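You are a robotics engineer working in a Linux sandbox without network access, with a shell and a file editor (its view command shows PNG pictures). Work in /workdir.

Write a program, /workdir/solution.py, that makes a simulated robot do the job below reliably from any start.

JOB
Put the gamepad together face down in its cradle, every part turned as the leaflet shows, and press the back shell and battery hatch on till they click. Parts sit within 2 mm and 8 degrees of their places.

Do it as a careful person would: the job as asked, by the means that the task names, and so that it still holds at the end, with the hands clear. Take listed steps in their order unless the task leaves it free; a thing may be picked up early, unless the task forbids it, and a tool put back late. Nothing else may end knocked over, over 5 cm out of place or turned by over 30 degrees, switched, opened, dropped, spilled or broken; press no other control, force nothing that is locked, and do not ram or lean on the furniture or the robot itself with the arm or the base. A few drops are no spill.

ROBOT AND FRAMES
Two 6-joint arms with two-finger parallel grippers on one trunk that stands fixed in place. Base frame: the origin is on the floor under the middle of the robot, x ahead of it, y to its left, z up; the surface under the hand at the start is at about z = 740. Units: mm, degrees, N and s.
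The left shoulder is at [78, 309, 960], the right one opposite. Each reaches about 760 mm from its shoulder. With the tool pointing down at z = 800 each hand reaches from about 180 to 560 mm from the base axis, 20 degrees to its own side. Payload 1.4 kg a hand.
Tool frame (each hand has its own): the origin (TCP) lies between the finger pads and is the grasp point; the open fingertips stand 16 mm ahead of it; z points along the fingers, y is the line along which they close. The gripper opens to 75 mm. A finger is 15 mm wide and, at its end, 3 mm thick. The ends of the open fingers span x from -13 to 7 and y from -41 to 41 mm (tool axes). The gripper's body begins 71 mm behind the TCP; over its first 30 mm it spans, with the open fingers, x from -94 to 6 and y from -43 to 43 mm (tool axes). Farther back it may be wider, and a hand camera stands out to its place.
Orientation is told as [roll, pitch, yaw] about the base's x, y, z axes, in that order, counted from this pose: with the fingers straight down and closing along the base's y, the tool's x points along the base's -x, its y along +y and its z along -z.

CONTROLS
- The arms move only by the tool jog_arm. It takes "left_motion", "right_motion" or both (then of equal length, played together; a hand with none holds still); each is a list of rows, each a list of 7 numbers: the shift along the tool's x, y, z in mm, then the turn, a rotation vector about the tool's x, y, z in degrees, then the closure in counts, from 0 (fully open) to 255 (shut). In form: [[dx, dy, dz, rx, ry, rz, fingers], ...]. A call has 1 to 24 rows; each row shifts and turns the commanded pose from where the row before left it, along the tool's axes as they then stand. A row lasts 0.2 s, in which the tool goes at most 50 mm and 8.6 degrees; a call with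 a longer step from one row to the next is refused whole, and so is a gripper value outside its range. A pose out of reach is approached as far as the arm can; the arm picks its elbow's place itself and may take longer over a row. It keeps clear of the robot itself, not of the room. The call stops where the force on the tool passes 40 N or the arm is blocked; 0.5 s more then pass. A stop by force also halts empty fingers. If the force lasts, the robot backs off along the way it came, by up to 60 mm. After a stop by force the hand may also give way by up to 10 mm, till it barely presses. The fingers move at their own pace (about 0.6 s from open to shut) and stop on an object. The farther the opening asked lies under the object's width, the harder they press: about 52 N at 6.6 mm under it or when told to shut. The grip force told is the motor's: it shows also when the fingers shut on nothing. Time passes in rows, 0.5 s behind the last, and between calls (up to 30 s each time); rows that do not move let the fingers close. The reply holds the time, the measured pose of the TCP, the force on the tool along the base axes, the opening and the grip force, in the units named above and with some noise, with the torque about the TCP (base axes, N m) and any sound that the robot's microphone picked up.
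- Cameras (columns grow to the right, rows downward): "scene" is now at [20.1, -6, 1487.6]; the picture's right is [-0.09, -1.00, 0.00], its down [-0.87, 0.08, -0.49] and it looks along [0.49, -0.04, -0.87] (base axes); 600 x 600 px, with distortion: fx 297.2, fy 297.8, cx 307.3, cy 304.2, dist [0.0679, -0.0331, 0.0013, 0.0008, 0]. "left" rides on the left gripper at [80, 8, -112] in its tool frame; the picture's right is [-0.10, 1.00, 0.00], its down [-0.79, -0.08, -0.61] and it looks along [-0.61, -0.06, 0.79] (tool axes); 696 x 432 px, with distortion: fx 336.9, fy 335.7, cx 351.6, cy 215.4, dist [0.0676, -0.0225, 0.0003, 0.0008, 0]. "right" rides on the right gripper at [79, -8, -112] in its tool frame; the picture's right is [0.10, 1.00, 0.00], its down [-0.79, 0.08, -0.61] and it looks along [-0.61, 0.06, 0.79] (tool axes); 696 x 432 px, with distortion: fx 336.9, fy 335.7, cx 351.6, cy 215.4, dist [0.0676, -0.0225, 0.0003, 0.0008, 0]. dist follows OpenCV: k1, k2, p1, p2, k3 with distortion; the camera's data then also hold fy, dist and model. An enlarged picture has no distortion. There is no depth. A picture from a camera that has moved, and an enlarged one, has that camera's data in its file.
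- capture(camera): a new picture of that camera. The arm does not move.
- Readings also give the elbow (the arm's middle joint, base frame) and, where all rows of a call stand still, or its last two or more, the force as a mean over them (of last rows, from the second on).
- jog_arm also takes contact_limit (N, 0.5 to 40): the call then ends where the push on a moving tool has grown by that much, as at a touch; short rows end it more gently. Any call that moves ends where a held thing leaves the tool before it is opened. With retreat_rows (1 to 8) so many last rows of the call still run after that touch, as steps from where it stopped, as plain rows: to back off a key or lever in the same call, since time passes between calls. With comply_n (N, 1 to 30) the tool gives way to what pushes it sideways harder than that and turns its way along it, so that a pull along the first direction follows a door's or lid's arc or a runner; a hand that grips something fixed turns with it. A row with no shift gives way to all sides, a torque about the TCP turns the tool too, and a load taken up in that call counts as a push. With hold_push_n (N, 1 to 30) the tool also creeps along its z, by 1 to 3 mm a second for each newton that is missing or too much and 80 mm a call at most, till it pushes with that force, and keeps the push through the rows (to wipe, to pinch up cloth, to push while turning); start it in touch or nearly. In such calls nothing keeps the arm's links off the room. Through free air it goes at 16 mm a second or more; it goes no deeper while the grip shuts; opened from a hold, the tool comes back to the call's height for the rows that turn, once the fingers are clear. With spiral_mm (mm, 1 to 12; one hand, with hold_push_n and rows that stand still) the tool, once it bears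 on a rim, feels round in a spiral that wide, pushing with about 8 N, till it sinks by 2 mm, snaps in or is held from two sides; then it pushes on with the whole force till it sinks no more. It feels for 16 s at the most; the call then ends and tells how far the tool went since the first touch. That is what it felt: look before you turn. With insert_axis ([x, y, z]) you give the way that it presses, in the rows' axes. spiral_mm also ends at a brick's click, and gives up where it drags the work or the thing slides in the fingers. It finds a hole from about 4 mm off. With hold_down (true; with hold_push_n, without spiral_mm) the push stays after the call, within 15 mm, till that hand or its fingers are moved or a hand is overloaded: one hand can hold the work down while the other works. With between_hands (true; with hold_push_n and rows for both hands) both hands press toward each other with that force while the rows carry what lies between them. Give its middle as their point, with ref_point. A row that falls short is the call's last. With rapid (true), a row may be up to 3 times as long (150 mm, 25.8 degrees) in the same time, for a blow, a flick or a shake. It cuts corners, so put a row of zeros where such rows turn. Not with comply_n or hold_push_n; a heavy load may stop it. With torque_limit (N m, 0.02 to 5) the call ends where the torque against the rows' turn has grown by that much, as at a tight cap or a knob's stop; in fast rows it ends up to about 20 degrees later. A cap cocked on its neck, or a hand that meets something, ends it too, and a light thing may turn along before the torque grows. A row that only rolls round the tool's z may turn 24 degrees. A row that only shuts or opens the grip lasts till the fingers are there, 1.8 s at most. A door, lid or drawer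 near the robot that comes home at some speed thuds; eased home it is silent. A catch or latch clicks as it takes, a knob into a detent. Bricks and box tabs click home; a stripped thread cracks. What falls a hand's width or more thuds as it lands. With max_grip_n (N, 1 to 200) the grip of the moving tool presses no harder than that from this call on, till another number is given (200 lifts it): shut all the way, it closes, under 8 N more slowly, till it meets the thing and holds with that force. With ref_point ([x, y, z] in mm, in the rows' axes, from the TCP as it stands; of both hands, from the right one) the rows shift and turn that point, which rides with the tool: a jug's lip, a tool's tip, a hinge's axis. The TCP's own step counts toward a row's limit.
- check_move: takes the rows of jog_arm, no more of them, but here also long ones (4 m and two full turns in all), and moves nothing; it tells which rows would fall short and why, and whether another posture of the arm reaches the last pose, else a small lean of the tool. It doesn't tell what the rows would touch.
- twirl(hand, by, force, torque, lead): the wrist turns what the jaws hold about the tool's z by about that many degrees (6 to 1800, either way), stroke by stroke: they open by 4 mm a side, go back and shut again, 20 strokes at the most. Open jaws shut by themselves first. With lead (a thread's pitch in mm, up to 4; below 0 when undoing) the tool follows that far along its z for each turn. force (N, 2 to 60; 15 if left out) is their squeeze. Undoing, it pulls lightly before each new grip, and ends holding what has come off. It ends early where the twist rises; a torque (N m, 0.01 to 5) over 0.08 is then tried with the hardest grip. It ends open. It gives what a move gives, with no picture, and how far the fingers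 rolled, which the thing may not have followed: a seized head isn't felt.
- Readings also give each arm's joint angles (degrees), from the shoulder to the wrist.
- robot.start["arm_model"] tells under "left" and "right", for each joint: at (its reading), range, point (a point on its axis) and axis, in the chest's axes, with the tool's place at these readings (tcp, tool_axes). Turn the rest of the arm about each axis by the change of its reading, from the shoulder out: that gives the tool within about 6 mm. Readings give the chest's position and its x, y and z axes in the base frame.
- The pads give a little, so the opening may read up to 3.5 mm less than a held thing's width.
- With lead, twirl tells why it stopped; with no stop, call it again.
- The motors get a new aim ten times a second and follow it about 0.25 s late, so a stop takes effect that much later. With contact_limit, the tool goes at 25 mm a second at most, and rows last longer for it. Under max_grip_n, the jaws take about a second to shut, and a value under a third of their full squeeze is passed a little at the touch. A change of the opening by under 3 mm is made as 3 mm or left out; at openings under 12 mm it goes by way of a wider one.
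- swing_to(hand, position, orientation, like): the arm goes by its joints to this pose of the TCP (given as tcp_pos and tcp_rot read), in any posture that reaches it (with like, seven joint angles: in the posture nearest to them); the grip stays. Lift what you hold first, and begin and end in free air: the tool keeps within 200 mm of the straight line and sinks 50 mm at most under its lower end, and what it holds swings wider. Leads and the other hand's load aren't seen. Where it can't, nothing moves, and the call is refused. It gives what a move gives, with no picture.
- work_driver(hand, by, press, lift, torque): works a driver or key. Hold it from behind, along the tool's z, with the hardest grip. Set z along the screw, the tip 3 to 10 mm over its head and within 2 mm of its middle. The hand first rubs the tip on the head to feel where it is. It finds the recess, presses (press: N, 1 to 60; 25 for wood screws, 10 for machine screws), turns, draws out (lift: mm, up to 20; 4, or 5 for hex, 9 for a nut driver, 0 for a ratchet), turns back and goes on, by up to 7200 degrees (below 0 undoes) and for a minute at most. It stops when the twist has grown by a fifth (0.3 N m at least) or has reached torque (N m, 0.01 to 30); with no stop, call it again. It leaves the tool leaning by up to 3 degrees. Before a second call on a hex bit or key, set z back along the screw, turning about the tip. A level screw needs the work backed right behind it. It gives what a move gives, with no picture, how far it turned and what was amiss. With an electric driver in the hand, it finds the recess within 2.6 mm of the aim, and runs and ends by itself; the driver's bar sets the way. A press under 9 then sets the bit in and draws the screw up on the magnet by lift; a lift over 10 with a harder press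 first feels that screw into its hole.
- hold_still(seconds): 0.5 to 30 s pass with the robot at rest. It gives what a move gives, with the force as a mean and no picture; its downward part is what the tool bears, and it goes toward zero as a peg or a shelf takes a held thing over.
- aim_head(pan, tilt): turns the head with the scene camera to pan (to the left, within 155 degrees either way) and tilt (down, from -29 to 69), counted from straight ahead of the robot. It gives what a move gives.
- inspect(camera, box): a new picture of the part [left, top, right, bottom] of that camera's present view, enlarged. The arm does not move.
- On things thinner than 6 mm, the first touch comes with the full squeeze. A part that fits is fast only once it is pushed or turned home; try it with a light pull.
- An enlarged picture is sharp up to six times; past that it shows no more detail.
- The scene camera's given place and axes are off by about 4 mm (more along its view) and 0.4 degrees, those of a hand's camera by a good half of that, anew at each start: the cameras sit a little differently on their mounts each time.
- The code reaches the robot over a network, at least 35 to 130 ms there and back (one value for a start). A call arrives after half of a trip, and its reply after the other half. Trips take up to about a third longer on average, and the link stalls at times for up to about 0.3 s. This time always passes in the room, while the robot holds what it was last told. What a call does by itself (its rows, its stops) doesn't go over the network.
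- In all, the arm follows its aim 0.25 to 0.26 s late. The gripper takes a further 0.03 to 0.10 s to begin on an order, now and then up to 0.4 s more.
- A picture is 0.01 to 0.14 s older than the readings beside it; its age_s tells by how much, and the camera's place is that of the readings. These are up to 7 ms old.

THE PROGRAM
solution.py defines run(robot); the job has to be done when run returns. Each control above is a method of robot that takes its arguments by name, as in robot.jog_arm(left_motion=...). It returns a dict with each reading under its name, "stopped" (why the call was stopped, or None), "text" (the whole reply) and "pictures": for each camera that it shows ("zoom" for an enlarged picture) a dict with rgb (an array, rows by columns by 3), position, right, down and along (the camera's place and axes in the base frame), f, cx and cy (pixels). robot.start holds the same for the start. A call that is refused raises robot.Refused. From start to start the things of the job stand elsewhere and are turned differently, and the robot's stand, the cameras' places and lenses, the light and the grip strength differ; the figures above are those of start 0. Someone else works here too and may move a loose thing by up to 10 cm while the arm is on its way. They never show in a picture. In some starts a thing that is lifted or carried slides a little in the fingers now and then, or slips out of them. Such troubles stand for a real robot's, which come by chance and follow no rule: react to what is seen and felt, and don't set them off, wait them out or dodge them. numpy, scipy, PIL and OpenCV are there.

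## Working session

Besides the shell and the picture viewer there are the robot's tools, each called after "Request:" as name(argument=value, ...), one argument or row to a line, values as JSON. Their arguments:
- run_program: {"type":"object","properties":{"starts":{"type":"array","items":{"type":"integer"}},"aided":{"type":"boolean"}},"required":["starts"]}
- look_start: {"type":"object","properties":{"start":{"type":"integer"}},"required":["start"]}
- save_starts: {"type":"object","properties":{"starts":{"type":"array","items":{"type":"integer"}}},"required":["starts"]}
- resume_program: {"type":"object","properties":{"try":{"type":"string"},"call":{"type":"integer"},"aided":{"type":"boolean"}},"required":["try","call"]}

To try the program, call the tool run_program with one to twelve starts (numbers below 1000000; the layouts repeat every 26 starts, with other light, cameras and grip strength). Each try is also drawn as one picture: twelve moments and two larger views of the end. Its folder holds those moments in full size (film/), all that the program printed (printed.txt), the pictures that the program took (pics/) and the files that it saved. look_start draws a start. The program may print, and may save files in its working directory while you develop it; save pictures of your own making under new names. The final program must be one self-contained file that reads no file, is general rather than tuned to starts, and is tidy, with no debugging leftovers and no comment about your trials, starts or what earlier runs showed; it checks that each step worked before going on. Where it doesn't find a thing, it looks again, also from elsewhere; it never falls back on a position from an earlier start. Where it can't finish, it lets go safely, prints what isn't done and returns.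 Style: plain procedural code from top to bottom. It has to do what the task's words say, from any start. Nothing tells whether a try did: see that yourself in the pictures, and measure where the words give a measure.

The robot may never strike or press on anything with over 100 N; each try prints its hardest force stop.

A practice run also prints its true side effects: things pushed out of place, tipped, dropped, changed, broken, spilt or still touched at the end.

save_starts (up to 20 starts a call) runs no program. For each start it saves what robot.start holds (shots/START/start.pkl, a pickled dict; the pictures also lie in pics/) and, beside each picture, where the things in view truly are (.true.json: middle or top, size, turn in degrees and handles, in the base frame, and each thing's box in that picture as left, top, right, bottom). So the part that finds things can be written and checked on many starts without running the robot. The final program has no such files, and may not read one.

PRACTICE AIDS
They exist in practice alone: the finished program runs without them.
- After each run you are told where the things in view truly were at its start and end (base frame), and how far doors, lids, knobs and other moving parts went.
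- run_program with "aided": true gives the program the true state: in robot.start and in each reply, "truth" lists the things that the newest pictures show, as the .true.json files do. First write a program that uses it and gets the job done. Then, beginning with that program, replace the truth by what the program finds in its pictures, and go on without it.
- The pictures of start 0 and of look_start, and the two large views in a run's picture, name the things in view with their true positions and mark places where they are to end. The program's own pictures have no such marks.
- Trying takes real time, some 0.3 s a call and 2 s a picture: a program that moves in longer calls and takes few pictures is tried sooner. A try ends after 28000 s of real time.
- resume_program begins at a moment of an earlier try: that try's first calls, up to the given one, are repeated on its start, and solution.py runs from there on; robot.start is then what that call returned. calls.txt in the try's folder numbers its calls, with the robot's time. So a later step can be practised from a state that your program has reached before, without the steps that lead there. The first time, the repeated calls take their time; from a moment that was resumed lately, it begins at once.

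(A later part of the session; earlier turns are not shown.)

```bash
cd /workdir; cat src/a_geometry.py src/b_arm.py src/k_move.py src/m_run.py
```

```text
"""Assemble the gamepad in its cradle, in the leaflet's order.

Parts are found by fitting shape models to the edges in camera pictures. Each arm is first
calibrated on the front shell. Every part is then picked up, measured in the fingers against the
shell, lowered into its place and checked there. Units are mm and degrees; poses are 4x4 matrices.
"""
import contextlib
import functools
import itertools

import cv2
import numpy as np
from scipy.optimize import least_squares
from scipy.spatial import ConvexHull, cKDTree
from scipy.spatial.transform import Rotation


# ---------------------------------------------------------------- geometry

def spin(axis, angle):
    """Rotation (or an array of them) about axis 0, 1 or 2."""
    c, s = np.cos(np.radians(angle)), np.sin(np.radians(angle))
    i, j = (axis + 1) % 3, (axis + 2) % 3
    R = np.zeros(np.shape(angle) + (3, 3))
    R[..., axis, axis], R[..., i, i], R[..., j, j], R[..., i, j], R[..., j, i] = 1, c, c, -s, s
    return R


def frame(R, p=(0, 0, 0)):
    T = np.zeros(np.shape(R)[:-2] + (4, 4))
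    T[..., :3, :3], T[..., :3, 3], T[..., 3, 3] = R, p, 1
    return T


def at(x=0, y=0, z=0, yaw=0):
    return frame(spin(2, yaw), (x, y, z))


def inv(T):
    return np.linalg.inv(T)


def carry(T, points):
    return np.asarray(points, float) @ T[:3, :3].T + T[:3, 3]


def norm(v):
    return np.linalg.norm(v, axis=-1)


def rotation(vector):
    return Rotation.from_rotvec(vector, degrees=True).as_matrix()


def rotvec(R):
    return Rotation.from_matrix(R).as_rotvec(degrees=True)


def shifted(T, change):
    """T moved by change[:3] and turned about its own origin by change[3:], both in world axes."""
    return frame(rotation(change[3:]) @ T[:3, :3], T[:3, 3] + change[:3])


def offset(T, origin):
    """The change that `shifted` needs to make T from origin."""
    return np.r_[T[:3, 3] - origin[:3, 3], rotvec(T[:3, :3] @ origin[:3, :3].T)]


def raised(T, height):
    return at(z=height) @ T


# ---------------------------------------------------------------- arms

SIDE = {'left': 1, 'right': -1}
DOWN = np.diag([-1., 1, -1])
LOWEST = np.array([-148, -88, 16, -88, 2, -118.])
HIGHEST = np.array([148, 118, 175, 88, 178, 118.])
UPPER_ARM, FOREARM, WRIST_DROP, WRIST_TO_TCP = 264, (245, 0, 60), (0, 0, -74), (-44, 0, -166.3)
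ARMS, SOUNDS = {}, []


class Failure(Exception):
    """A step that did not work."""


def chain(hand, q):
    """Tool pose at joint angles q, with a point on each joint's axis and that axis."""
    base = spin(2, q[0])
    first = np.array([60, 300. * SIDE[hand], 960])
    shoulder = first + base @ [20, 0, 0]
    elbow = shoulder + base @ spin(1, q[1]) @ [0, 0, UPPER_ARM]
    fourth = elbow + base @ spin(1, q[1] + q[2] - 90) @ FOREARM
    link = base @ spin(1, q[1] + q[2] + q[3] - 180)
    wrist = fourth + link @ WRIST_DROP
    R = link @ spin(0, 90 - q[4]) @ spin(2, -q[5])
    points = np.array([first, shoulder, elbow, fourth, wrist, wrist])
    axes = np.array([[0, 0, 1], base[:, 1], base[:, 1], base[:, 1], -link[:, 0], -R[:, 2]])
    return frame(R @ DOWN, wrist + R @ WRIST_TO_TCP), points, axes


def forward(hand, q):
    return chain(hand, q)[0]


def inverse(hand, T):
    """Joint angles for a tool pose (or an array of them); NaN where the arm is too short."""
    R = T[..., :3, :3] @ DOWN
    wrist = T[..., :3, 3] - R @ WRIST_TO_TCP - [60, 300 * SIDE[hand], 960]
    pan = np.degrees(np.arctan2(wrist[..., 1], wrist[..., 0]))
    R = spin(2, -pan) @ R
    lean = np.degrees(np.arctan2(R[..., 0, 2], R[..., 2, 2]))
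    R = spin(1, -lean) @ R
    roll = np.degrees(np.arctan2(-R[..., 1, 2], R[..., 2, 2]))
    twist = np.degrees(np.arctan2(R[..., 0, 1], R[..., 0, 0]))
    drop = spin(1, lean) @ WRIST_DROP
    out, up = norm(wrist[..., :2]) - 20 - drop[..., 0], wrist[..., 2] - drop[..., 2]
    fore = norm(FOREARM)
    cosine = (out ** 2 + up ** 2 - UPPER_ARM ** 2 - fore ** 2) / (2 * UPPER_ARM * fore)
    bend = np.arccos(np.where(abs(cosine) < 1, cosine, np.nan))
    shoulder = np.degrees(np.arctan2(out, up) - np.arctan2(fore * np.sin(bend), UPPER_ARM + fore * np.cos(bend)))
    elbow = np.degrees(bend + np.arctan2(FOREARM[2], FOREARM[0]))
    return np.stack([pan, shoulder, elbow, lean + 180 - shoulder - elbow, 90 - roll, twist], -1)


def leeway(q, least_bend=28):
    """Degrees left to the nearest joint limit; negative out of reach. A nearly straight arm is unsteady."""
    return np.nan_to_num(np.minimum(np.minimum(q - LOWEST, HIGHEST - q).min(-1), q[..., 2] - least_bend), nan=-99)


def jacobian(hand, q, point):
    """Shift of a point that rides on the tool, and turn of the tool, per degree of each joint."""
    _, points, axes = chain(hand, q)
    return np.vstack([np.radians(np.cross(axes, point - points)).T, axes.T])


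def load(hand, q):
    """Rough torque of the arm's own weight on each joint, N m."""
    T, points, axes = chain(hand, q)
    centres = np.vstack([points[0], (points[1:4] + points[2:5]) / 2, points[4], carry(T, [-40, 0, -100])])
    masses = np.triu(np.tile([0, 1.47, 0.98, 0.47, 0.4, 0.7], (6, 1)))
    moment = masses @ centres - masses.sum(1)[:, None] * points
    return (axes * np.cross(moment, [0, 0, -9.81e-3])).sum(1)


def tool(point, yaw, pitch):
    """Tool pose with the fingers down, turned by yaw and leaning forward by pitch."""
    return frame(spin(2, yaw) @ spin(1, -pitch) @ DOWN, point)


def told_pose(position, angles):
    return frame(Rotation.from_euler('xyz', angles, degrees=True).as_matrix() @ DOWN, position)


def read_pose(reply, hand):
    return told_pose(reply[hand + '_tcp_pos'], reply[hand + '_tcp_rot'])


def told_camera(picture):
    u, _, vt = np.linalg.svd(np.c_[picture['right'], picture['down'], picture['along']])
    return frame(u @ vt, picture['position'])


# The motors' readings differ from the true pose. The correction holds each joint's offset and its give
# under load, and a shift and turn of the arm's base and of the tool.
OFFSET, GIVE, BASE, TIP = (slice(k, k + 6) for k in (0, 6, 12, 18))
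USUAL_CORRECTION = np.r_[np.zeros(6), 0, 0.038, 0.058, 0.455, 0.95, 0.77, 0, 0, -1.7, 0, -1.07, 0, -1.2, 0, -0.5, 0, -0.1, 0]
CORRECTION_SPREAD = np.r_[0.8, 0.6, 0.5, 2.8, 2.8, 2.8, 0.001, 0.007, 0.02, 0.08, 0.1, 0.1,
                          11, 6, 1.5, 0.25, 0.35, 0.01, 0.5, 0.9, 0.4, 0.15, 0.15, 0.01]
BACKLASH = np.array([0.2, 0, 0, 0, 0.08, 0.08])
SHOULDER = np.eye(6)[1]


def start_arms(robot):
    for hand in SIDE:
        T = read_pose(robot.start, hand)
        ARMS[hand] = dict(aim=T, q=inverse(hand, T), motors=inverse(hand, T), trim=np.tile(-0.4 * SHOULDER, (2, 1)),
                          astray=False, closure=0, opening=robot.start[hand + '_grip_width'], held=None,
                          reply=robot.start, correction=USUAL_CORRECTION,
                          told_mount=inv(T) @ told_camera(robot.start['pictures'][hand]))
        ARMS[hand]['mount'] = ARMS[hand]['told_mount']


def track(hand, T):
    """Take over a reading of the motors. The joints trail them by their backlash."""
    arm, motors = ARMS[hand], inverse(hand, T)
    if not np.isnan(motors).any():
        arm.update(motors=motors, q=np.clip(arm['q'], motors - BACKLASH, motors + BACKLASH))


def ends(hand, correction):
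    """The correction's transforms at the arm's base and at the tool."""
    foot = at(60, 300 * SIDE[hand], 960)
    return shifted(foot, correction[BASE]) @ inv(foot), shifted(at(), correction[TIP])


def corrected(hand, q, correction):
    base, tip = ends(hand, correction)
    return base @ forward(hand, q + correction[OFFSET] + correction[GIVE] * load(hand, q)) @ tip


def tool_pose(hand):
    return corrected(hand, ARMS[hand]['q'], ARMS[hand]['correction'])


def joints_for(hand, T):
    """Joint angles that bring the tool truly to T (or to an array of poses), but for the load."""
    correction = ARMS[hand]['correction']
    base, tip = ends(hand, correction)
    return inverse(hand, inv(base) @ T @ inv(tip)) - correction[OFFSET]


def exact_joints(hand, T):
    q = joints_for(hand, T)
    if leeway(q, 0) < 0:
        raise Failure('a pose is out of reach')
    give = ARMS[hand]['correction'][GIVE]
    return q - give * load(hand, q - give * load(hand, q))


def take_reply(hand, reply):
    """Note where a move has ended. Tells whether it ran as told; if not, the commanded poses of both
    hands are in doubt."""
    track(hand, read_pose(reply, hand))
    ARMS[hand].update(reply=reply, opening=reply[hand + '_grip_width'])
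    SOUNDS.extend(line for line in reply['text'].splitlines() if line.startswith('heard'))
    if reply['stopped'] or 'out of reach' in reply['text']:
        for side, arm in ARMS.items():
            arm.update(aim=read_pose(reply, side), astray=True)
        return False
    return True


def command(robot, hand, aims, **options):
    """Send joint commands as rows, rounded as the robot rounds them. Tells whether all of them ran."""
    arm = ARMS[hand]
    for first in range(0, len(aims), 24):
        rows = []
        for q in aims[first:first + 24]:
            step = inv(arm['aim']) @ forward(hand, np.clip(q, LOWEST, HIGHEST))
            shift, turn = step[:3, 3].round(1), rotvec(step[:3, :3]).round(2)
            arm['aim'] = arm['aim'] @ frame(rotation(turn), shift)
            rows.append([*shift.tolist(), *turn.tolist(), arm['closure']])
        try:
            reply = robot.jog_arm(**{hand + '_motion': rows}, **options)
        except robot.Refused:
            arm.update(aim=read_pose(arm['reply'], hand), astray=True)
            return False
        if not take_reply(hand, reply):
            return False
    return True


def steer(robot, hand, q):
    """Go to joint angles close by with an absolute command, which makes the commanded pose known again.
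    Tells whether the robot did so."""
    arm, T = ARMS[hand], forward(hand, q + ARMS[hand]['trim'].mean(0))
    position, angles = T[:3, 3].round(1), Rotation.from_matrix(T[:3, :3] @ DOWN).as_euler('xyz', degrees=True).round(2)
    try:
        reply = robot.swing_to(hand=hand, position=position.tolist(), orientation=angles.tolist(),
                               like=list(arm['reply'][hand + '_joint angles']))
    except robot.Refused:
        return False
    arm.update(aim=told_pose(position, angles), astray=False)
    return take_reply(hand, reply)


def in_rows(hand, aims):
    """Fill in commands so that no step is longer than a row may be."""
    rows = []
    for last, q in zip(aims, aims[1:]):
        change = offset(forward(hand, q), forward(hand, last))
        count = int(max(norm(change[:3]) / 47, norm(change[3:]) / 8.1)) + 1
        rows += list(np.linspace(last, q, count + 1)[1:])
    return rows


def lead(hand, q, way):
    """How far each joint's command must be ahead of it to move it that way (+1 or -1)."""
    friction = np.array([0.3, 0.42, 0.6, 0.4, 0.62, 0.5]) + [0, 0.09, 0, 0.15, 0, 0] * abs(load(hand, q))
    return way * (friction + BACKLASH) + np.where(way > 0, *ARMS[hand]['trim'])


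def follow(robot, hand, path, learn=False):
    """Go through a list of joint angles and end gently. A joint that moves is led by its friction; one
    that does not is commanded to the middle of its friction, so that it stays put."""
    arm = ARMS[hand]
    if arm['astray']:
        steer(robot, hand, arm['motors'])
    reached = turned = arm['q']
    aims, aim, way = [inverse(hand, arm['aim'])], arm['motors'] + arm['trim'].mean(0), np.zeros(6)
    for q in path:
        step = q - reached
        moved = (abs(step) > 0.05) | (way * step > 0)
        turned = np.where(moved & (way * step < 0), reached, turned)
        way, reached = np.where(moved, np.sign(step), way), np.where(moved, q, reached)
        ahead = np.maximum(way * (q + lead(hand, q, way)), way * aims[-1] + 0.7 * abs(step))
        aim = np.where(moved, way * ahead, aim)
        aims.append(aim)
    aims[-1:] = [aims[-2] + (aim - aims[-2]) * share for share in (0.5, 0.85, 1, 1)]
    arm['q'] = turned
    if not command(robot, hand, in_rows(hand, aims)):
        raise Failure('the arm was stopped')
    if learn:
        miss = np.clip(path[-1] - arm['q'], -0.5, 0.5) * (way * (arm['q'] - turned) > 0.6)
        arm['trim'] += 0.15 * miss * [way > 0, way < 0]


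def straight(hand, goals, pace):
    """Joint angles that take the tool in straight lines through poses, `pace` mm a row."""
    path, T = [], tool_pose(hand)
    for goal in goals:
        change = offset(goal, T)
        count = int(max(norm(change[:3]) / pace, norm(change[3:]) / 5)) + 1
        path += [exact_joints(hand, shifted(T, change * k / count)) for k in range(1, count + 1)]
        T = goal
    return path


def glide(robot, hand, goals, pace, learn=False):
    follow(robot, hand, straight(hand, goals, pace), learn)


def fine_step(hand, goal, local, weights):
    """The joint steps that take a point on the tool to its place at a goal close by. They use the
    shoulder and as few other joints as will do, since each joint that starts to slip adds scatter."""
    arm, T = ARMS[hand], tool_pose(hand)
    point, correction = carry(T, local), arm['correction']
    J = jacobian(hand, arm['q'] + correction[OFFSET], carry(inv(ends(hand, correction)[0]), point)) * weights[:, None]
    wish = np.r_[carry(goal, local) - point, offset(goal, T)[3:]] * weights
    scatter = 0.03 + (J ** 2).sum(0) * np.array([0.15, 0, 0.11, 0.08, 0.08, 0.1]) ** 2
    options = []
    for used in itertools.product((0, 1), (1,), *[(0, 1)] * 4):
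        K = J * used
        steps = np.linalg.solve(K.T @ K + 0.01 * np.eye(6), K.T @ wish)
        options.append((((wish - K @ steps) ** 2).sum() + scatter @ used + 0.01 * steps @ steps, steps))
    note('  step', wish / weights, left=np.sqrt(options[0][0]), steps=min(options, key=lambda option: option[0])[1])
    return min(options, key=lambda option: option[0])[1]


def line_up(robot, hand, goal, local, weights, tries=5):
    """Nudge the arm till its shoulder alone can finish a small move. Gives the shoulder's step for that."""
    steps = fine_step(hand, goal, local, weights)
    while tries and abs(steps * (1 - SHOULDER)).max() > 0.05:
        follow(robot, hand, [ARMS[hand]['q'] + steps * (1 - SHOULDER)])
        steps, tries = fine_step(hand, goal, local, weights), tries - 1
    return steps[1]


def dip(robot, hand, angle):
    """Move by the shoulder alone, which keeps the tool on an exact arc."""
    follow(robot, hand, list(ARMS[hand]['q'] + np.linspace(0, angle * SHOULDER, int(abs(angle) / 0.25) + 2)[1:]))


def arc_step(hand, T, height):
    """The shoulder's step that lifts the tool by a height from a pose."""
    return -np.degrees(height / norm(T[:2, 3] - [80, 300 * SIDE[hand]])) * SHOULDER


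def on_arc(hand, T, height):
    """The pose that is so much higher than T on the shoulder's arc."""
    return corrected(hand, exact_joints(hand, T) + arc_step(hand, T, height), ARMS[hand]['correction'])


def way_up(hand, height):
    """Joint angles that lift the tool straight up as far as the arm reaches, and from there by the shoulder."""
    T = tool_pose(hand)
    reach = max(h for h in np.linspace(0, height, 7) if h == 0 or leeway(joints_for(hand, raised(T, h)), 25) > 0)
    path = straight(hand, [raised(T, min(reach, height / 6)), raised(T, reach)], 12) if reach else [ARMS[hand]['q']]
    return path + [path[-1] + arc_step(hand, T, h) for h in np.arange(6, height - reach + 5, 6)]


def rise(robot, hand, height):
    follow(robot, hand, way_up(hand, height))


def set_fingers(robot, hand, opening, rows=1, **options):
    ARMS[hand]['closure'] = int(np.clip(round(255 * (1 - opening / 75)), 0, 255))
    command(robot, hand, [inverse(hand, ARMS[hand]['aim'])] * rows, **options)


# ---------------------------------------------------------------- moving about

def clearance(hand, tools, heights):
    """How far the hand, with what it holds, would have to rise to be over the map."""
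    arm, points = ARMS[hand], [BODY_POINTS, TIP_POINTS[::9]]
    if arm['held']:
        points.append(np.insert(carry(arm['held']['in_hand'], arm['held']['kind']['skin'][::3]), 3, 0, axis=1))
    return lift_needed(heights, tools, np.vstack(points), arm['opening'])


def overhead(hand, T, heights):
    """Joint angles from a pose straight up till it is over the map, as far as the arm reaches."""
    lift = max(clearance(hand, T, heights)[0], 0)
    steps = [h for h in (6, *range(16, 200, 16)) if h < lift + 8] if lift else []
    poses = itertools.takewhile(lambda P: leeway(joints_for(hand, P)) > 1, (raised(T, h) for h in steps))
    return [exact_joints(hand, P) for P in poses]


def travel(robot, hand, goal, target=None):
    """Rise clear of everything, cross over and come straight down to a pose."""
    arm, heights = ARMS[hand], widened(obstacle_map(target), 20) + 10
    up = [arm['q']] + overhead(hand, tool_pose(hand), heights)
    down = overhead(hand, goal, heights)[::-1] + [exact_joints(hand, goal)]
    way = norm(offset(forward(hand, up[-1]), forward(hand, down[0]))[:3])
    across = up[-1] + (down[0] - up[-1]) * easing(max(way / 30, abs(up[-1] - down[0]).max() / 5.2))
    lifts = np.zeros(len(across))
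    for _ in range(35):
        poses = [corrected(hand, q, arm['correction']) for q in across - np.outer(lifts, SHOULDER)]
        low = clearance(hand, poses, heights) > 3
        if not low.any():
            break
        lifts += low
    across[:, 1] -= np.minimum(np.maximum.accumulate(lifts), np.maximum.accumulate(lifts[::-1])[::-1])
    follow(robot, hand, up[1:] + list(across) + down, learn=True)


def park(robot, hand):
    """Take a hand up and out to its side, clear of the other hand and of the head camera's view."""
    if abs(PARKED[hand] - ARMS[hand]['q']).max() > 5:
        travel(robot, hand, corrected(hand, PARKED[hand], ARMS[hand]['correction']))


def visit(robot, hand, goal, target=None):
    """Travel with the other hand out of the way."""
    park(robot, 'left' if hand == 'right' else 'right')
    travel(robot, hand, goal, target)
# ---------------------------------------------------------------- the job

def prepare(robot):
    """Find the front shell and calibrate both arms on it. If that fails, look again from another side."""
    for pan in (20, -20, 0):
        try:
            for hand in SIDE:
                swing(robot, hand, PARKED[hand])
            find_shell(robot)
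            for hand in SIDE:
                calibrate(robot, hand)
                swing(robot, hand, PARKED[hand])
            return
        except Failure as trouble:
            note('TROUBLE', trouble)
            turn_head(robot, pan)
    raise Failure('the front shell was not seen clearly enough')


def withdraw(robot):
    """Lay down whatever is still held, and take the hands away."""
    for hand in holding():
        with contextlib.suppress(Failure):
            put_down(robot, hand, STATION['shell'] @ dict(STEPS)[ARMS[hand]['held']['name']])
    for hand in SIDE if 'fixed' in STATION else []:
        with contextlib.suppress(Failure):
            park(robot, hand)


def run(robot):
    start_arms(robot)
    start_cameras(robot)
    try:
        prepare(robot)
        survey(robot, head_views(robot), KINDS)
        for layer in LAYERS:
            fit_layer(robot, layer)
    except Failure as trouble:
        print(f'Stopped: {trouble}. Not fitted: {", ".join(name for name, _ in pending(STEPS))}.')
    withdraw(robot)
```

```bash
cd /workdir; cat src/e_parts.py src/h_map.py; cat dev/t1.py dev/ck.py dev/r1.py dev/resume.sh
```

```text
# ---------------------------------------------------------------- the parts

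# Each part's frame has the front shell's axes when the part is in its place.
COLOURS = dict(mat=(70, 110, 95), yellow=(200, 173, 38), green=(52, 110, 55), red=(156, 50, 45), purple=(90, 62, 123),
               white=(195, 197, 180), grey=(118, 123, 121), black=(52, 55, 53), pink=(180, 134, 144),
               blue=(130, 168, 190), slate=(52, 55, 57), board=(30, 73, 48), navy=(36, 46, 70), gold=(122, 102, 42),
               ochre=(160, 133, 32), label=(86, 88, 84))
BAY, BACK_TOP = -2, 12.4


def button(colour):
    return shape([solid(lathe(0, 0, [(3.47, -7.05), (5.2, -5), (5.2, 1)]), colour),
                  solid(lathe(0, 0, [(6.6, 0), (6.6, 6.45), (6.05, 7)]), colour)])


def menu_button():
    return shape([solid(block((0, 0, -1.55), (4.9, 11.9, 9.1), 1.28), 'grey'),
                  solid(block((0, 0, 3.4), (8.95, 14.97, 6.8), 0.7), 'grey')])


def direction_pad(disc_drawn=True):
    arms = [solid(block((0, 0, -2), size, 1.29), 'black') for size in ((25.8, 8.65, 10), (8.65, 25.8, 10))]
    return shape(arms + [solid(lathe(0, 0, [(15.47, 0), (15.47, 6.4), (14.85, 7)]), 'black', disc_drawn)])


def shoulder_button():
    return shape([prism(rectangle(-2, 0, 8.04, 26, 0.87), -6.48, 6.48, 'black'),
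                  solid(block((3.9, 0, 0), (3.8, 25.7, 12.7), 1.6), 'black')],
                 [ring(-3, 0, 2.04, 6.48), ring(-3, 0, 2.04, -6.48, -1)])


def contact_pad(outline, colour, holes, dots, radius):
    return shape([prism(outline, -2.5, 2.5, colour)], [ring(x, y, radius, 2.5) for x, y in dots] +
                 [ring(x, y, 2.11, 2.5 * up, up) for x, y in holes for up in (1, -1)])


def motor():
    weight, disc = block((-13.26, 0, 2.4), (5.44, 12, 6.65), 2.44), lathe(0, 0, [(7, 8), (7, 9.35)], 20)
    return shape([solid(block((0, 0, 0), (18.1, 18.04, 15.9), 2.7), 'black'), solid(weight, 'gold'),
                  solid(disc @ spin(1, 90).T, 'label'), prism(rectangle(0, 0, 12.04, 12.04), 7, 8, 'label')])


def circuit_board():
    board = prism(rectangle(0, 0, 50, 128, 3.3), -1.6, 0, 'board')
    board['edges'] = board['edges'][board['edges'][:, [2, 5]].min(1) == 0]
    tops = ((-21.95, 0, 6, 23.8, 3.7, 'white'), (20.85, 0, 7, 17.7, 3.2, None), (0, 0, 13.9, 13.9, 1.55, 'black'),
            (3, -35, 13.95, 18, 1.9, None))
    return shape([board] + [prism(rectangle(*top[:4]), -0.5, *top[4:]) for top in tops],
                 [ring(-20.5, y, 2.38, 0) for y in (30, -30)])


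def wall(length, thickness, bottom, eaves, ridge):
    """The corners of a gabled wall that runs along y."""
    profile = [(side * x, z) for side in (1, -1) for x, z in ((thickness / 2, bottom), (thickness / 2, eaves), (0.1, ridge))]
    return np.array([(x, end * length / 2, z) for x, z in profile for end in (1, -1)])


def back_shell():
    rings = [level(inset(OUTLINE, step), z) for step, z in ((0.15, 0), (0.15, 9.2), (1, 11.2), (2.3, BACK_TOP))]
    x, y = OUTLINE.T
    solids = [solid(np.vstack([r[some] for r in rings]), 'slate', drawn=False)
              for some in (x > -33.5, (y > 37) & (x < 5), (y < -37) & (x < 5))]
    solids.append(solid(carry(at(BAY), wall(51.2, 2.7, BACK_TOP, 19, 19.6))))
    lines = [loft(rings)]
    for side in (1, -1):
        solids += [solid(carry(at(BAY + side * 17.6), wall(53, 2.1, BACK_TOP, 19.4, 20.5))),
                   solid(carry(at(BAY, side * 26.6, 0, 90), wall(37.3, 2.1, BACK_TOP, 19.4, 20.5)))]
        lines += [line(level(cross(BAY + side * 8.9, -side * 18.35, 3.62, 0.97), BACK_TOP + 0.15)),
                  line(level(rectangle(BAY + side * 8.9, side * 18.35, 1.94, 7.24), BACK_TOP + 0.15))]
    return shape(solids, lines)


def cell():
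    profiles = (([(6.3, -24.46), (7.08, -23.7), (7.08, 9.44)], 'navy'), ([(2.7, 23), (2.7, 25.25)], None),
                ([(7.08, 9.44), (7.08, 23.7), (6.3, 24.46)], 'ochre'))
    return shape([solid(lathe(0, 0, profile) @ spin(0, -90).T, colour) for profile, colour in profiles])


def hatch():
    body = np.vstack([level(rectangle(0, 0, 41.9 - bevel, 59.9 - bevel), z) for bevel, z in ((0, -8.4), (0, 7.95), (0.9, 8.4))])
    return shape([solid(body, 'slate')], [line(level(rectangle(0, y, 20, 1.36), 8.6)) for y in (-6, -2, 2, 6)])


def turns(axis, count):
    return spin(axis, np.arange(count) * 360 / count)


def distinct(rotations, symmetries):
    """Leave out the rotations after which a symmetric part looks the same."""
    kept = {}
    for R in np.reshape(rotations, (-1, 3, 3)):
        kept.setdefault(min(tuple(same.round(2).ravel()) for same in R @ symmetries), R)
    return np.array(list(kept.values()))


def grip(centre, axes, width, slack=2.5, cost=0):
    """Ways to pinch a part: where, along which axis, how wide it is there, how much higher the pinch
    may lie, and how unwelcome it is."""
    return [np.r_[centre, axis, width, slack, cost] for axis in axes]


def kind(model, colour, grips, symmetries, rests, entry, drop, lever, force=12, proud=0, crown=None):
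    """entry: height over its place at which the part meets its guides; drop: from how high it may be
    let go; lever: distance of the guides from its middle; rests: the axes on which it can stand."""
    grips = np.array(grips)
    closing = grips[:, 3:6]
    across = np.cross(closing, [0.36, 0.48, 0.8])
    across = np.where(abs(closing[:, 2:]) < 0.5, np.cross(closing, [0, 0, 1]), across)
    across /= norm(across)[:, None]
    R = np.stack([across, closing, np.cross(across, closing)], -1)[:, None] @ turns(1, 72)
    standing = dict(zip(('+z', '-z', '+y', '-y', '+x', '-x'), [*spin(0, [0, 180, 90, -90]), *spin(1, [-90, 90])]))
    lies = distinct([turns(2, 24) @ standing[up] for up in rests.split()], symmetries)
    tumbled = distinct([turns(2, 24) @ spin(0, tilt) @ R for tilt in (45, 90, 135) for R in turns(2, 8)], symmetries)
    spacing = max(2, model['radius'] / 9)
    skin = [(*surface(piece, spacing), piece['colour']) for piece in model['solids']]
    grasps = frame(R, grips[:, None, :3] - R @ PINCH).reshape(-1, 4, 4)
    weights = np.array([10, 10, 10, 1])
    tree = cKDTree((grasps * weights).reshape(-1, 16))
    twins = np.array([tree.query((S @ grasps * weights).reshape(-1, 16))[1] for S in frame(symmetries)])
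    width, slack, cost = np.repeat(grips[:, 6:], 72, axis=0).T
    return dict(model=model, colour=colour, grasps=grasps, twins=twins, width=width, slack=slack, cost=cost,
                symmetries=frame(symmetries), lies=lies, tumbled=tumbled, entry=entry, drop=drop, lever=lever,
                force=force, proud=proud, crown=crown, skin=np.vstack([s[0] for s in skin]), normals=np.vstack([s[1] for s in skin]),
                tints=np.vstack([np.tile(COLOURS.get(s[2], (0, 0, 0)), (len(s[0]), 1)) for s in skin]))


def catalogue():
    x, y, z = ([axis, -axis] for axis in np.eye(3))
    round_, one, all_ways = turns(2, 24)[:, 0], turns(2, 1), '+z -z +y -y +x -x'
    corners, dots = list(itertools.product((15, -15), repeat=2)), [(13, 0), (-13, 0), (0, 13), (0, -13)]
    large = contact_pad(rectangle(0, 0, 40, 40, 7), 'pink', corners, dots, 3.2)
    small = contact_pad(rectangle(0, 0, 29, 42, 4), 'blue', [(8.5, 16), (8.5, -16)],
                        [(7.5, 0), (-7.5, 11), (-7.5, -11)], 2.8)
    board_grips = sum((grip((0, k, 0.3), x, 50, 1, abs(k) / 20) for k in (0, 20, -20)), [])
    kinds = {
        'back shell': kind(back_shell(), 'slate', grip((BAY, 0, 17), x, 37.3, 1.5) + grip((BAY, 0, 17), y, 55.3, 1.5),
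                           one, '+z', 3, 0, 70, 30, 2, (BAY - 8.9, 0, BACK_TOP)),
        'circuit board': kind(circuit_board(), 'board', board_grips + grip((-22, 0, 3), y, 23.8, 2, 1.5),
                              one, '+z', 6.5, 2, 35, 20),
        'hatch': kind(hatch(), 'slate', grip((0, 0, 3), x, 41.9, 3) + grip((0, 0, 3), y, 59.9, 3),
                      turns(2, 2), '+z', 8, 0, 30, 20, 2, (0, 0, 8.6)),
        'large pad': kind(large, 'pink', grip((0, 0, 0), x + y, 40, 2), turns(2, 4), '+z -z', 5, 1.5, 21, 8),
        'small pad': kind(small, 'blue', grip((0, 0, 0), x, 29, 2) + grip((0, 0, 0), y, 42, 2),
                          one, '+z -z', 5, 1.5, 18, 8),
        'cell': kind(cell(), 'navy', grip((0, 0, 0), turns(1, 24)[:, 0], 14.2, 1.5) + grip((0, 0.4, 0), y, 49.7, 3, 0.5),
                     turns(1, 24), '+z +y', 7.5, 4, 20),
        'direction pad': kind(direction_pad(), 'black', grip((0, 0, 3.5), round_, 31), turns(2, 4), '+z -z', 7.1, 3, 13),
        'shoulder button': kind(shoulder_button(), 'black', grip((0, 0, 0), x, 11.8, 5) + grip((-1, 0, 0), y, 26, 5),
                                turns(0, 2), all_ways, 10, 4, 10),
        'motor': kind(motor(), 'black', grip((0, 0, 1), y, 18, 4) + grip((0, 0, 0), z, 16, 4) +
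                      grip((-3.2, 0, 2), x, 25.7, 2, 3), one, '+z -z +y -y -x', 4, 1.5, 9),
        'menu button': kind(menu_button(), 'grey', grip((0, 0, 3.4), x, 9) + grip((0, 0, 3.4), y, 15) +
                            grip((0, 0, 0.35), z, 12.9, 1.5, 2), turns(2, 2), all_ways, 6.1, 2.5, 6)}
    for colour in ('yellow', 'green', 'red', 'purple', 'white'):
        kinds[colour + ' button'] = kind(button(colour), colour, grip((0, 0, 3.5), round_, 13.2) + grip((0, 0, 0), z, 14, 1, 3),
                                         turns(2, 24), '+z -z +y', 7, 3, 0)
    # The direction pad's cross shows under its disc only in a slanting view.
    pad = kinds['direction pad']
    pad['cost'] = pad['cost'] + 20 * np.maximum(abs(pad['grasps'][:, 2, :3] @ SIGHT) - 0.62, 0)
    return kinds


KINDS, CROSS = catalogue(), direction_pad(disc_drawn=False)

# The parts and their places in the leaflet's order. Each layer is checked before the next one covers it.
LAYERS = [[('yellow button', at(13, 46)), ('green button', at(0, 59)), ('red button', at(0, 33)),
           ('purple button', at(-13, 46)), ('menu button', at(-6, 11)), ('menu button', at(-6, -11)),
           ('white button', at(9, 0)), ('direction pad', at(0, -46)),
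           ('shoulder button', at(30.5, 41, 6.5)), ('shoulder button', at(30.5, -41, 6.5))],
          [('large pad', at(0, 46, 9.5)), ('large pad', at(0, -46, 9.5)), ('small pad', at(1.5, 0, 9.5)),
           ('motor', at(-43, 63, 8)), ('motor', at(-43, -63, 8))],
          [('circuit board', at(-4, 0, 13.6))],
          [('back shell', at(0, 0, 9))],
          [('cell', at(BAY + 8.9, 0.4, 9 + BACK_TOP + 7.1, 180)), ('cell', at(BAY - 8.9, -0.4, 9 + BACK_TOP + 7.1))],
          [('hatch', at(BAY, 0, 9 + BACK_TOP + 8.4))]]
STEPS = sum(LAYERS, [])


# ---------------------------------------------------------------- height map of everything in the way

MAP_X, MAP_Y = np.arange(0, 1000), np.arange(-750, 750)
LOOSE, PLACED, MISTAKEN, TRIED, LOST = [], [], [], [], set()
CRADLE = shape([prism(OUTLINE, -3, 12)])
TRUNK = shape([prism(rectangle(100, 0, 130, 900), 880, 902)])


def mat_fixtures():
    """The mat with what is built onto it, in the cradle's frame: solid pieces, and the holes in them."""
    pieces = [prism(rectangle(33, 0, 299, 700), -20, -9), prism(rectangle(-38.5, 160, 110, 70, 5), -20, -1)]
    pieces += [prism(rectangle(x, 240, 19, 26, 4), -20, -0.5) for x in (-28.5, -73.5)]
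    pieces += [prism(rectangle(x + i, -150 + j, 3, 7), -20, -5.5)
               for x in (-23.5, 18.5) for i in (-7, 7) for j in (-17, 17)]
    pieces += [prism(circle(x, y, 5, 12), -20, 7)
               for x, y in ((-20, 87.6), (-20, -87.6), (-78, 62), (-78, -62), (-39, 0), (37, 0))]
    plinths = ((76.5, 155, -12, 28, 28), (76.5, 225, 8, 28, 28), (141.5, 195, -8, 18, 30), (126.5, -35, 4, 36, 112))
    pieces += [solid(carry(at(x, y, -10.5, yaw), block((0, 0, 0), (a, b, 17)))) for x, y, yaw, a, b in plinths]
    holes = [circle(x, y, 5.5, 12) for x, y in ((-78.5, 140), (-78.5, 180), (-38.5, 140), (-38.5, 180), (1.5, 180))]
    return pieces, holes + [rectangle(x, 240, 5.5, 12.5) for x in (-28.5, -73.5)]


FIXTURES = shape(mat_fixtures()[0] + [prism(rectangle(0, 0, 62, 150), -8, -0.7)])


def stamp(heights, pieces, T):
    """Raise a map to the top of convex pieces."""
    for piece in pieces:
        corners, planes = carry(T, piece['points'])[:, :2] - [MAP_X[0], MAP_Y[0]], piece['planes'] @ inv(T)
        rows, columns = (slice(max(int(a) - 1, 0), max(int(b) + 2, 0)) for a, b in zip(corners.min(0), corners.max(0)))
        planes = np.float32(planes - [0, 0, 0, 0.4] * norm(planes[:, :2])[:, None])
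        x, y = np.float32(MAP_X[rows, None, None]), np.float32(MAP_Y[columns, None])
        rising = planes[:, 2] > 1e-4
        z = -(x * planes[:, 0] + y * planes[:, 1] + planes[:, 3]) / np.where(rising, planes[:, 2], np.minimum(planes[:, 2], -1e-4))
        top, bottom = z[..., rising].min(-1), z[..., ~rising].max(-1)
        heights[rows, columns] = np.maximum(heights[rows, columns], np.where(top >= bottom, top, 0))


def fill(heights, outline, T, z):
    corners = carry(T, level(outline, 0))[:, 1::-1] - [MAP_Y[0], MAP_X[0]]
    cv2.fillPoly(heights, [np.int32(corners.round())], float(z))


def height_at(heights, points):
    rows = np.clip(points[..., 0] - (MAP_X[0] - 0.5), 0, len(MAP_X) - 1).astype(np.int32)
    columns = np.clip(points[..., 1] - (MAP_Y[0] - 0.5), 0, len(MAP_Y) - 1).astype(np.int32)
    return heights[rows, columns]


def map_station():
    """The maps of what does not move: 'floor' is what a part can lie on, 'lowest' the lowest floor close
    by, and 'fixed' adds what else is in the way."""
    cradle, (pieces, holes) = STATION['cradle'], mat_fixtures()
    floor = np.full((len(MAP_X), len(MAP_Y)), TABLE, np.float32)
    stamp(floor, pieces, cradle)
    for hole in holes:
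        fill(floor, hole, cradle, MAT)
    fill(floor, OUTLINE, cradle, PLATE)
    fixed, STATION['cradle area'] = floor.copy(), widened(np.uint8(floor > PLATE - 0.2), 4)
    for hole in SHELL['holes']:
        fill(floor, hole, cradle, PLATE - 7)
    cables, cloth, wall = rectangle(290, 520, 400, 315), rectangle(380, -480, 270, 200), rectangle(0, -800, 2000, 400)
    for outline, z in ((cables, 756), (cloth, 810), (wall, 1500)):
        fill(fixed, outline, cradle, z)
    fixed[MAP_X < 170] = 920
    STATION.update(floor=floor, lowest=-widened(-floor, 5), fixed=fixed)


def widened(heights, radius):
    return cv2.dilate(heights, cv2.getStructuringElement(cv2.MORPH_ELLIPSE if radius < 5 else cv2.MORPH_RECT,
                                                         (2 * radius + 1,) * 2))


def obstacle_map(target=None, present=True):
    """All obstacles, with or without a target. The leaflet leans back behind the mat and the target."""
    heights, others = STATION['fixed'].copy(), np.zeros_like(STATION['fixed'])
    stamp(heights, SHELL['solids'], STATION['shell'])
    for part in PLACED:
        stamp(heights, part['kind']['model']['solids'], STATION['shell'] @ part['pose'])
    for part in LOOSE:
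        if present or part is not target:
            stamp(heights if part is target else others, part['kind']['model']['solids'], part['pose'])
    foot = STATION['cradle'][0, 3] + 238
    if target:
        foot = max(foot, carry(target['pose'], target['kind']['skin'])[:, 0].max() + 8)
    leaflet = np.float32(np.minimum(TABLE + 3 * (MAP_X - foot), 1030))
    return np.maximum(np.maximum(heights, widened(others, 1)), leaflet[:, None])


def lift_needed(heights, tools, points, opening=0):
    """How far each tool pose has to rise for these points of it to be over the map."""
    tools, opening = np.float32(tools).reshape(-1, 4, 4), np.float32(opening).reshape(-1, 1)
    axes = np.concatenate([tools[:, :3, :3], tools[:, :3, 1:2] * opening[..., None] / 2], 2)[..., :points.shape[1]]
    lifts = []
    for k in range(0, len(tools), 1000):
        world = np.float32(points) @ axes[k:k + 1000].transpose(0, 2, 1) + tools[k:k + 1000, None, :3, 3]
        lifts.append((height_at(heights, world) - world[..., 2]).max(1))
    return np.concatenate(lifts) if lifts else np.zeros(0)


from ck import *
load_ck('034.5','13'); lib.note=lambda *a,**k: print(*a,{x:y for x,y in k.items() if x!='q'})
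part=min([p for p in LOOSE if p['name']=='motor'],key=lambda p:-p['pose'][0,3])
for T in (frame(rotation([-37.51,-134.01,-14.42]),[557.15,-131.55,753.86]),frame(rotation([53.22,-14.68,140.71]),[558.7,-132.3,751.75])):
    part['pose']=T
    for h in SIDE: why(part,h)
    try: plan(part,STATION['shell']@STEPS[13][1],0.8)
    except Failure as e: print(e)
shown(part)
from off import *
import lib
def load_ck(run,name):
    r,s=run.split('.'); d=pickle.load(open(f'/workdir/runs/{r}_start{s}/ck_{name}.pkl','rb')); full=lambda p: p and dict(p,kind=KINDS[p['name']])
    for h,a in d['arms'].items(): ARMS[h]=dict(a,held=full(a['held']))
    STATION.update(d['station']); map_station(); LOOSE[:]=map(full,d['loose']); PLACED[:]=map(full,d['placed']); TRIED.clear()
def why(part,hand,spare=3.5):
    kind=part['kind']; maps=clearance_maps(obstacle_map(part)); tools=part['pose']@kind['grasps']; op=gap_for(kind['width'],spare)
    down=tools[:,2,2]<-0.55; q=joints_for(hand,tools); room=np.minimum(leeway(q),leeway(joints_for(hand,raised(tools,HOVER+4))))
    k=np.nonzero(down&(room>3))[0]; print(hand,'down',down.sum(),'reach',len(k))
    b=lift_needed(maps[2],tools[k],BODY_POINTS,op[k])+3; t=lift_needed(maps[0],tools[k],TIP_POINTS,op[k])+0.6
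    for i in np.argsort(np.maximum(b,t))[:8]: print('  w',kind['width'][k[i]],'z',tools[k[i],:3,2],'y',tools[k[i],:3,1],'body',b[i].round(1),'tip',t[i].round(1),'room',room[k[i]].round())
def shown(part,r=90):
    h=obstacle_map(part); x,y=np.int32(part['pose'][:2,3]); a=h[x-r:x+r,y+750-r:y+750+r][::-1,::-1]
    cv2.imwrite('/workdir/pics/m.png',cv2.resize(cv2.applyColorMap(np.uint8(np.clip((a-738)*5,0,255)),cv2.COLORMAP_TURBO),None,fx=3,fy=3,interpolation=cv2.INTER_NEAREST))
_final = run
def run(robot):
    if not restore():
        _final(robot)
    else:
        try:
            for k, layer in enumerate(LAYERS):
                if pending(layer) or len(PLACED) == sum(map(len, LAYERS[:k + 1])):
                    fit_layer(robot, layer)
        except Failure as why:
            print('FAILED', why)
        withdraw(robot)
    note('final', view=snap(robot, 'scene', STATION['cradle'][:3, 3], 90))
#!/bin/bash
# usage: resume.sh extra.py run_dir checkpoint -> solution.py that goes on from that checkpoint
cd /workdir; dev/build.sh $1
python3 - $2 $3 <<'E'
import sys,pickle,base64,glob
f=f'runs/{sys.argv[1]}/ck_{sys.argv[2]}.pkl'; b=open(f,'rb').read()
open('solution.py','a').write(f"RESUME = {base64.b64encode(b)!r}\n"); print(f,'call',pickle.loads(b)['call'])
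E
```

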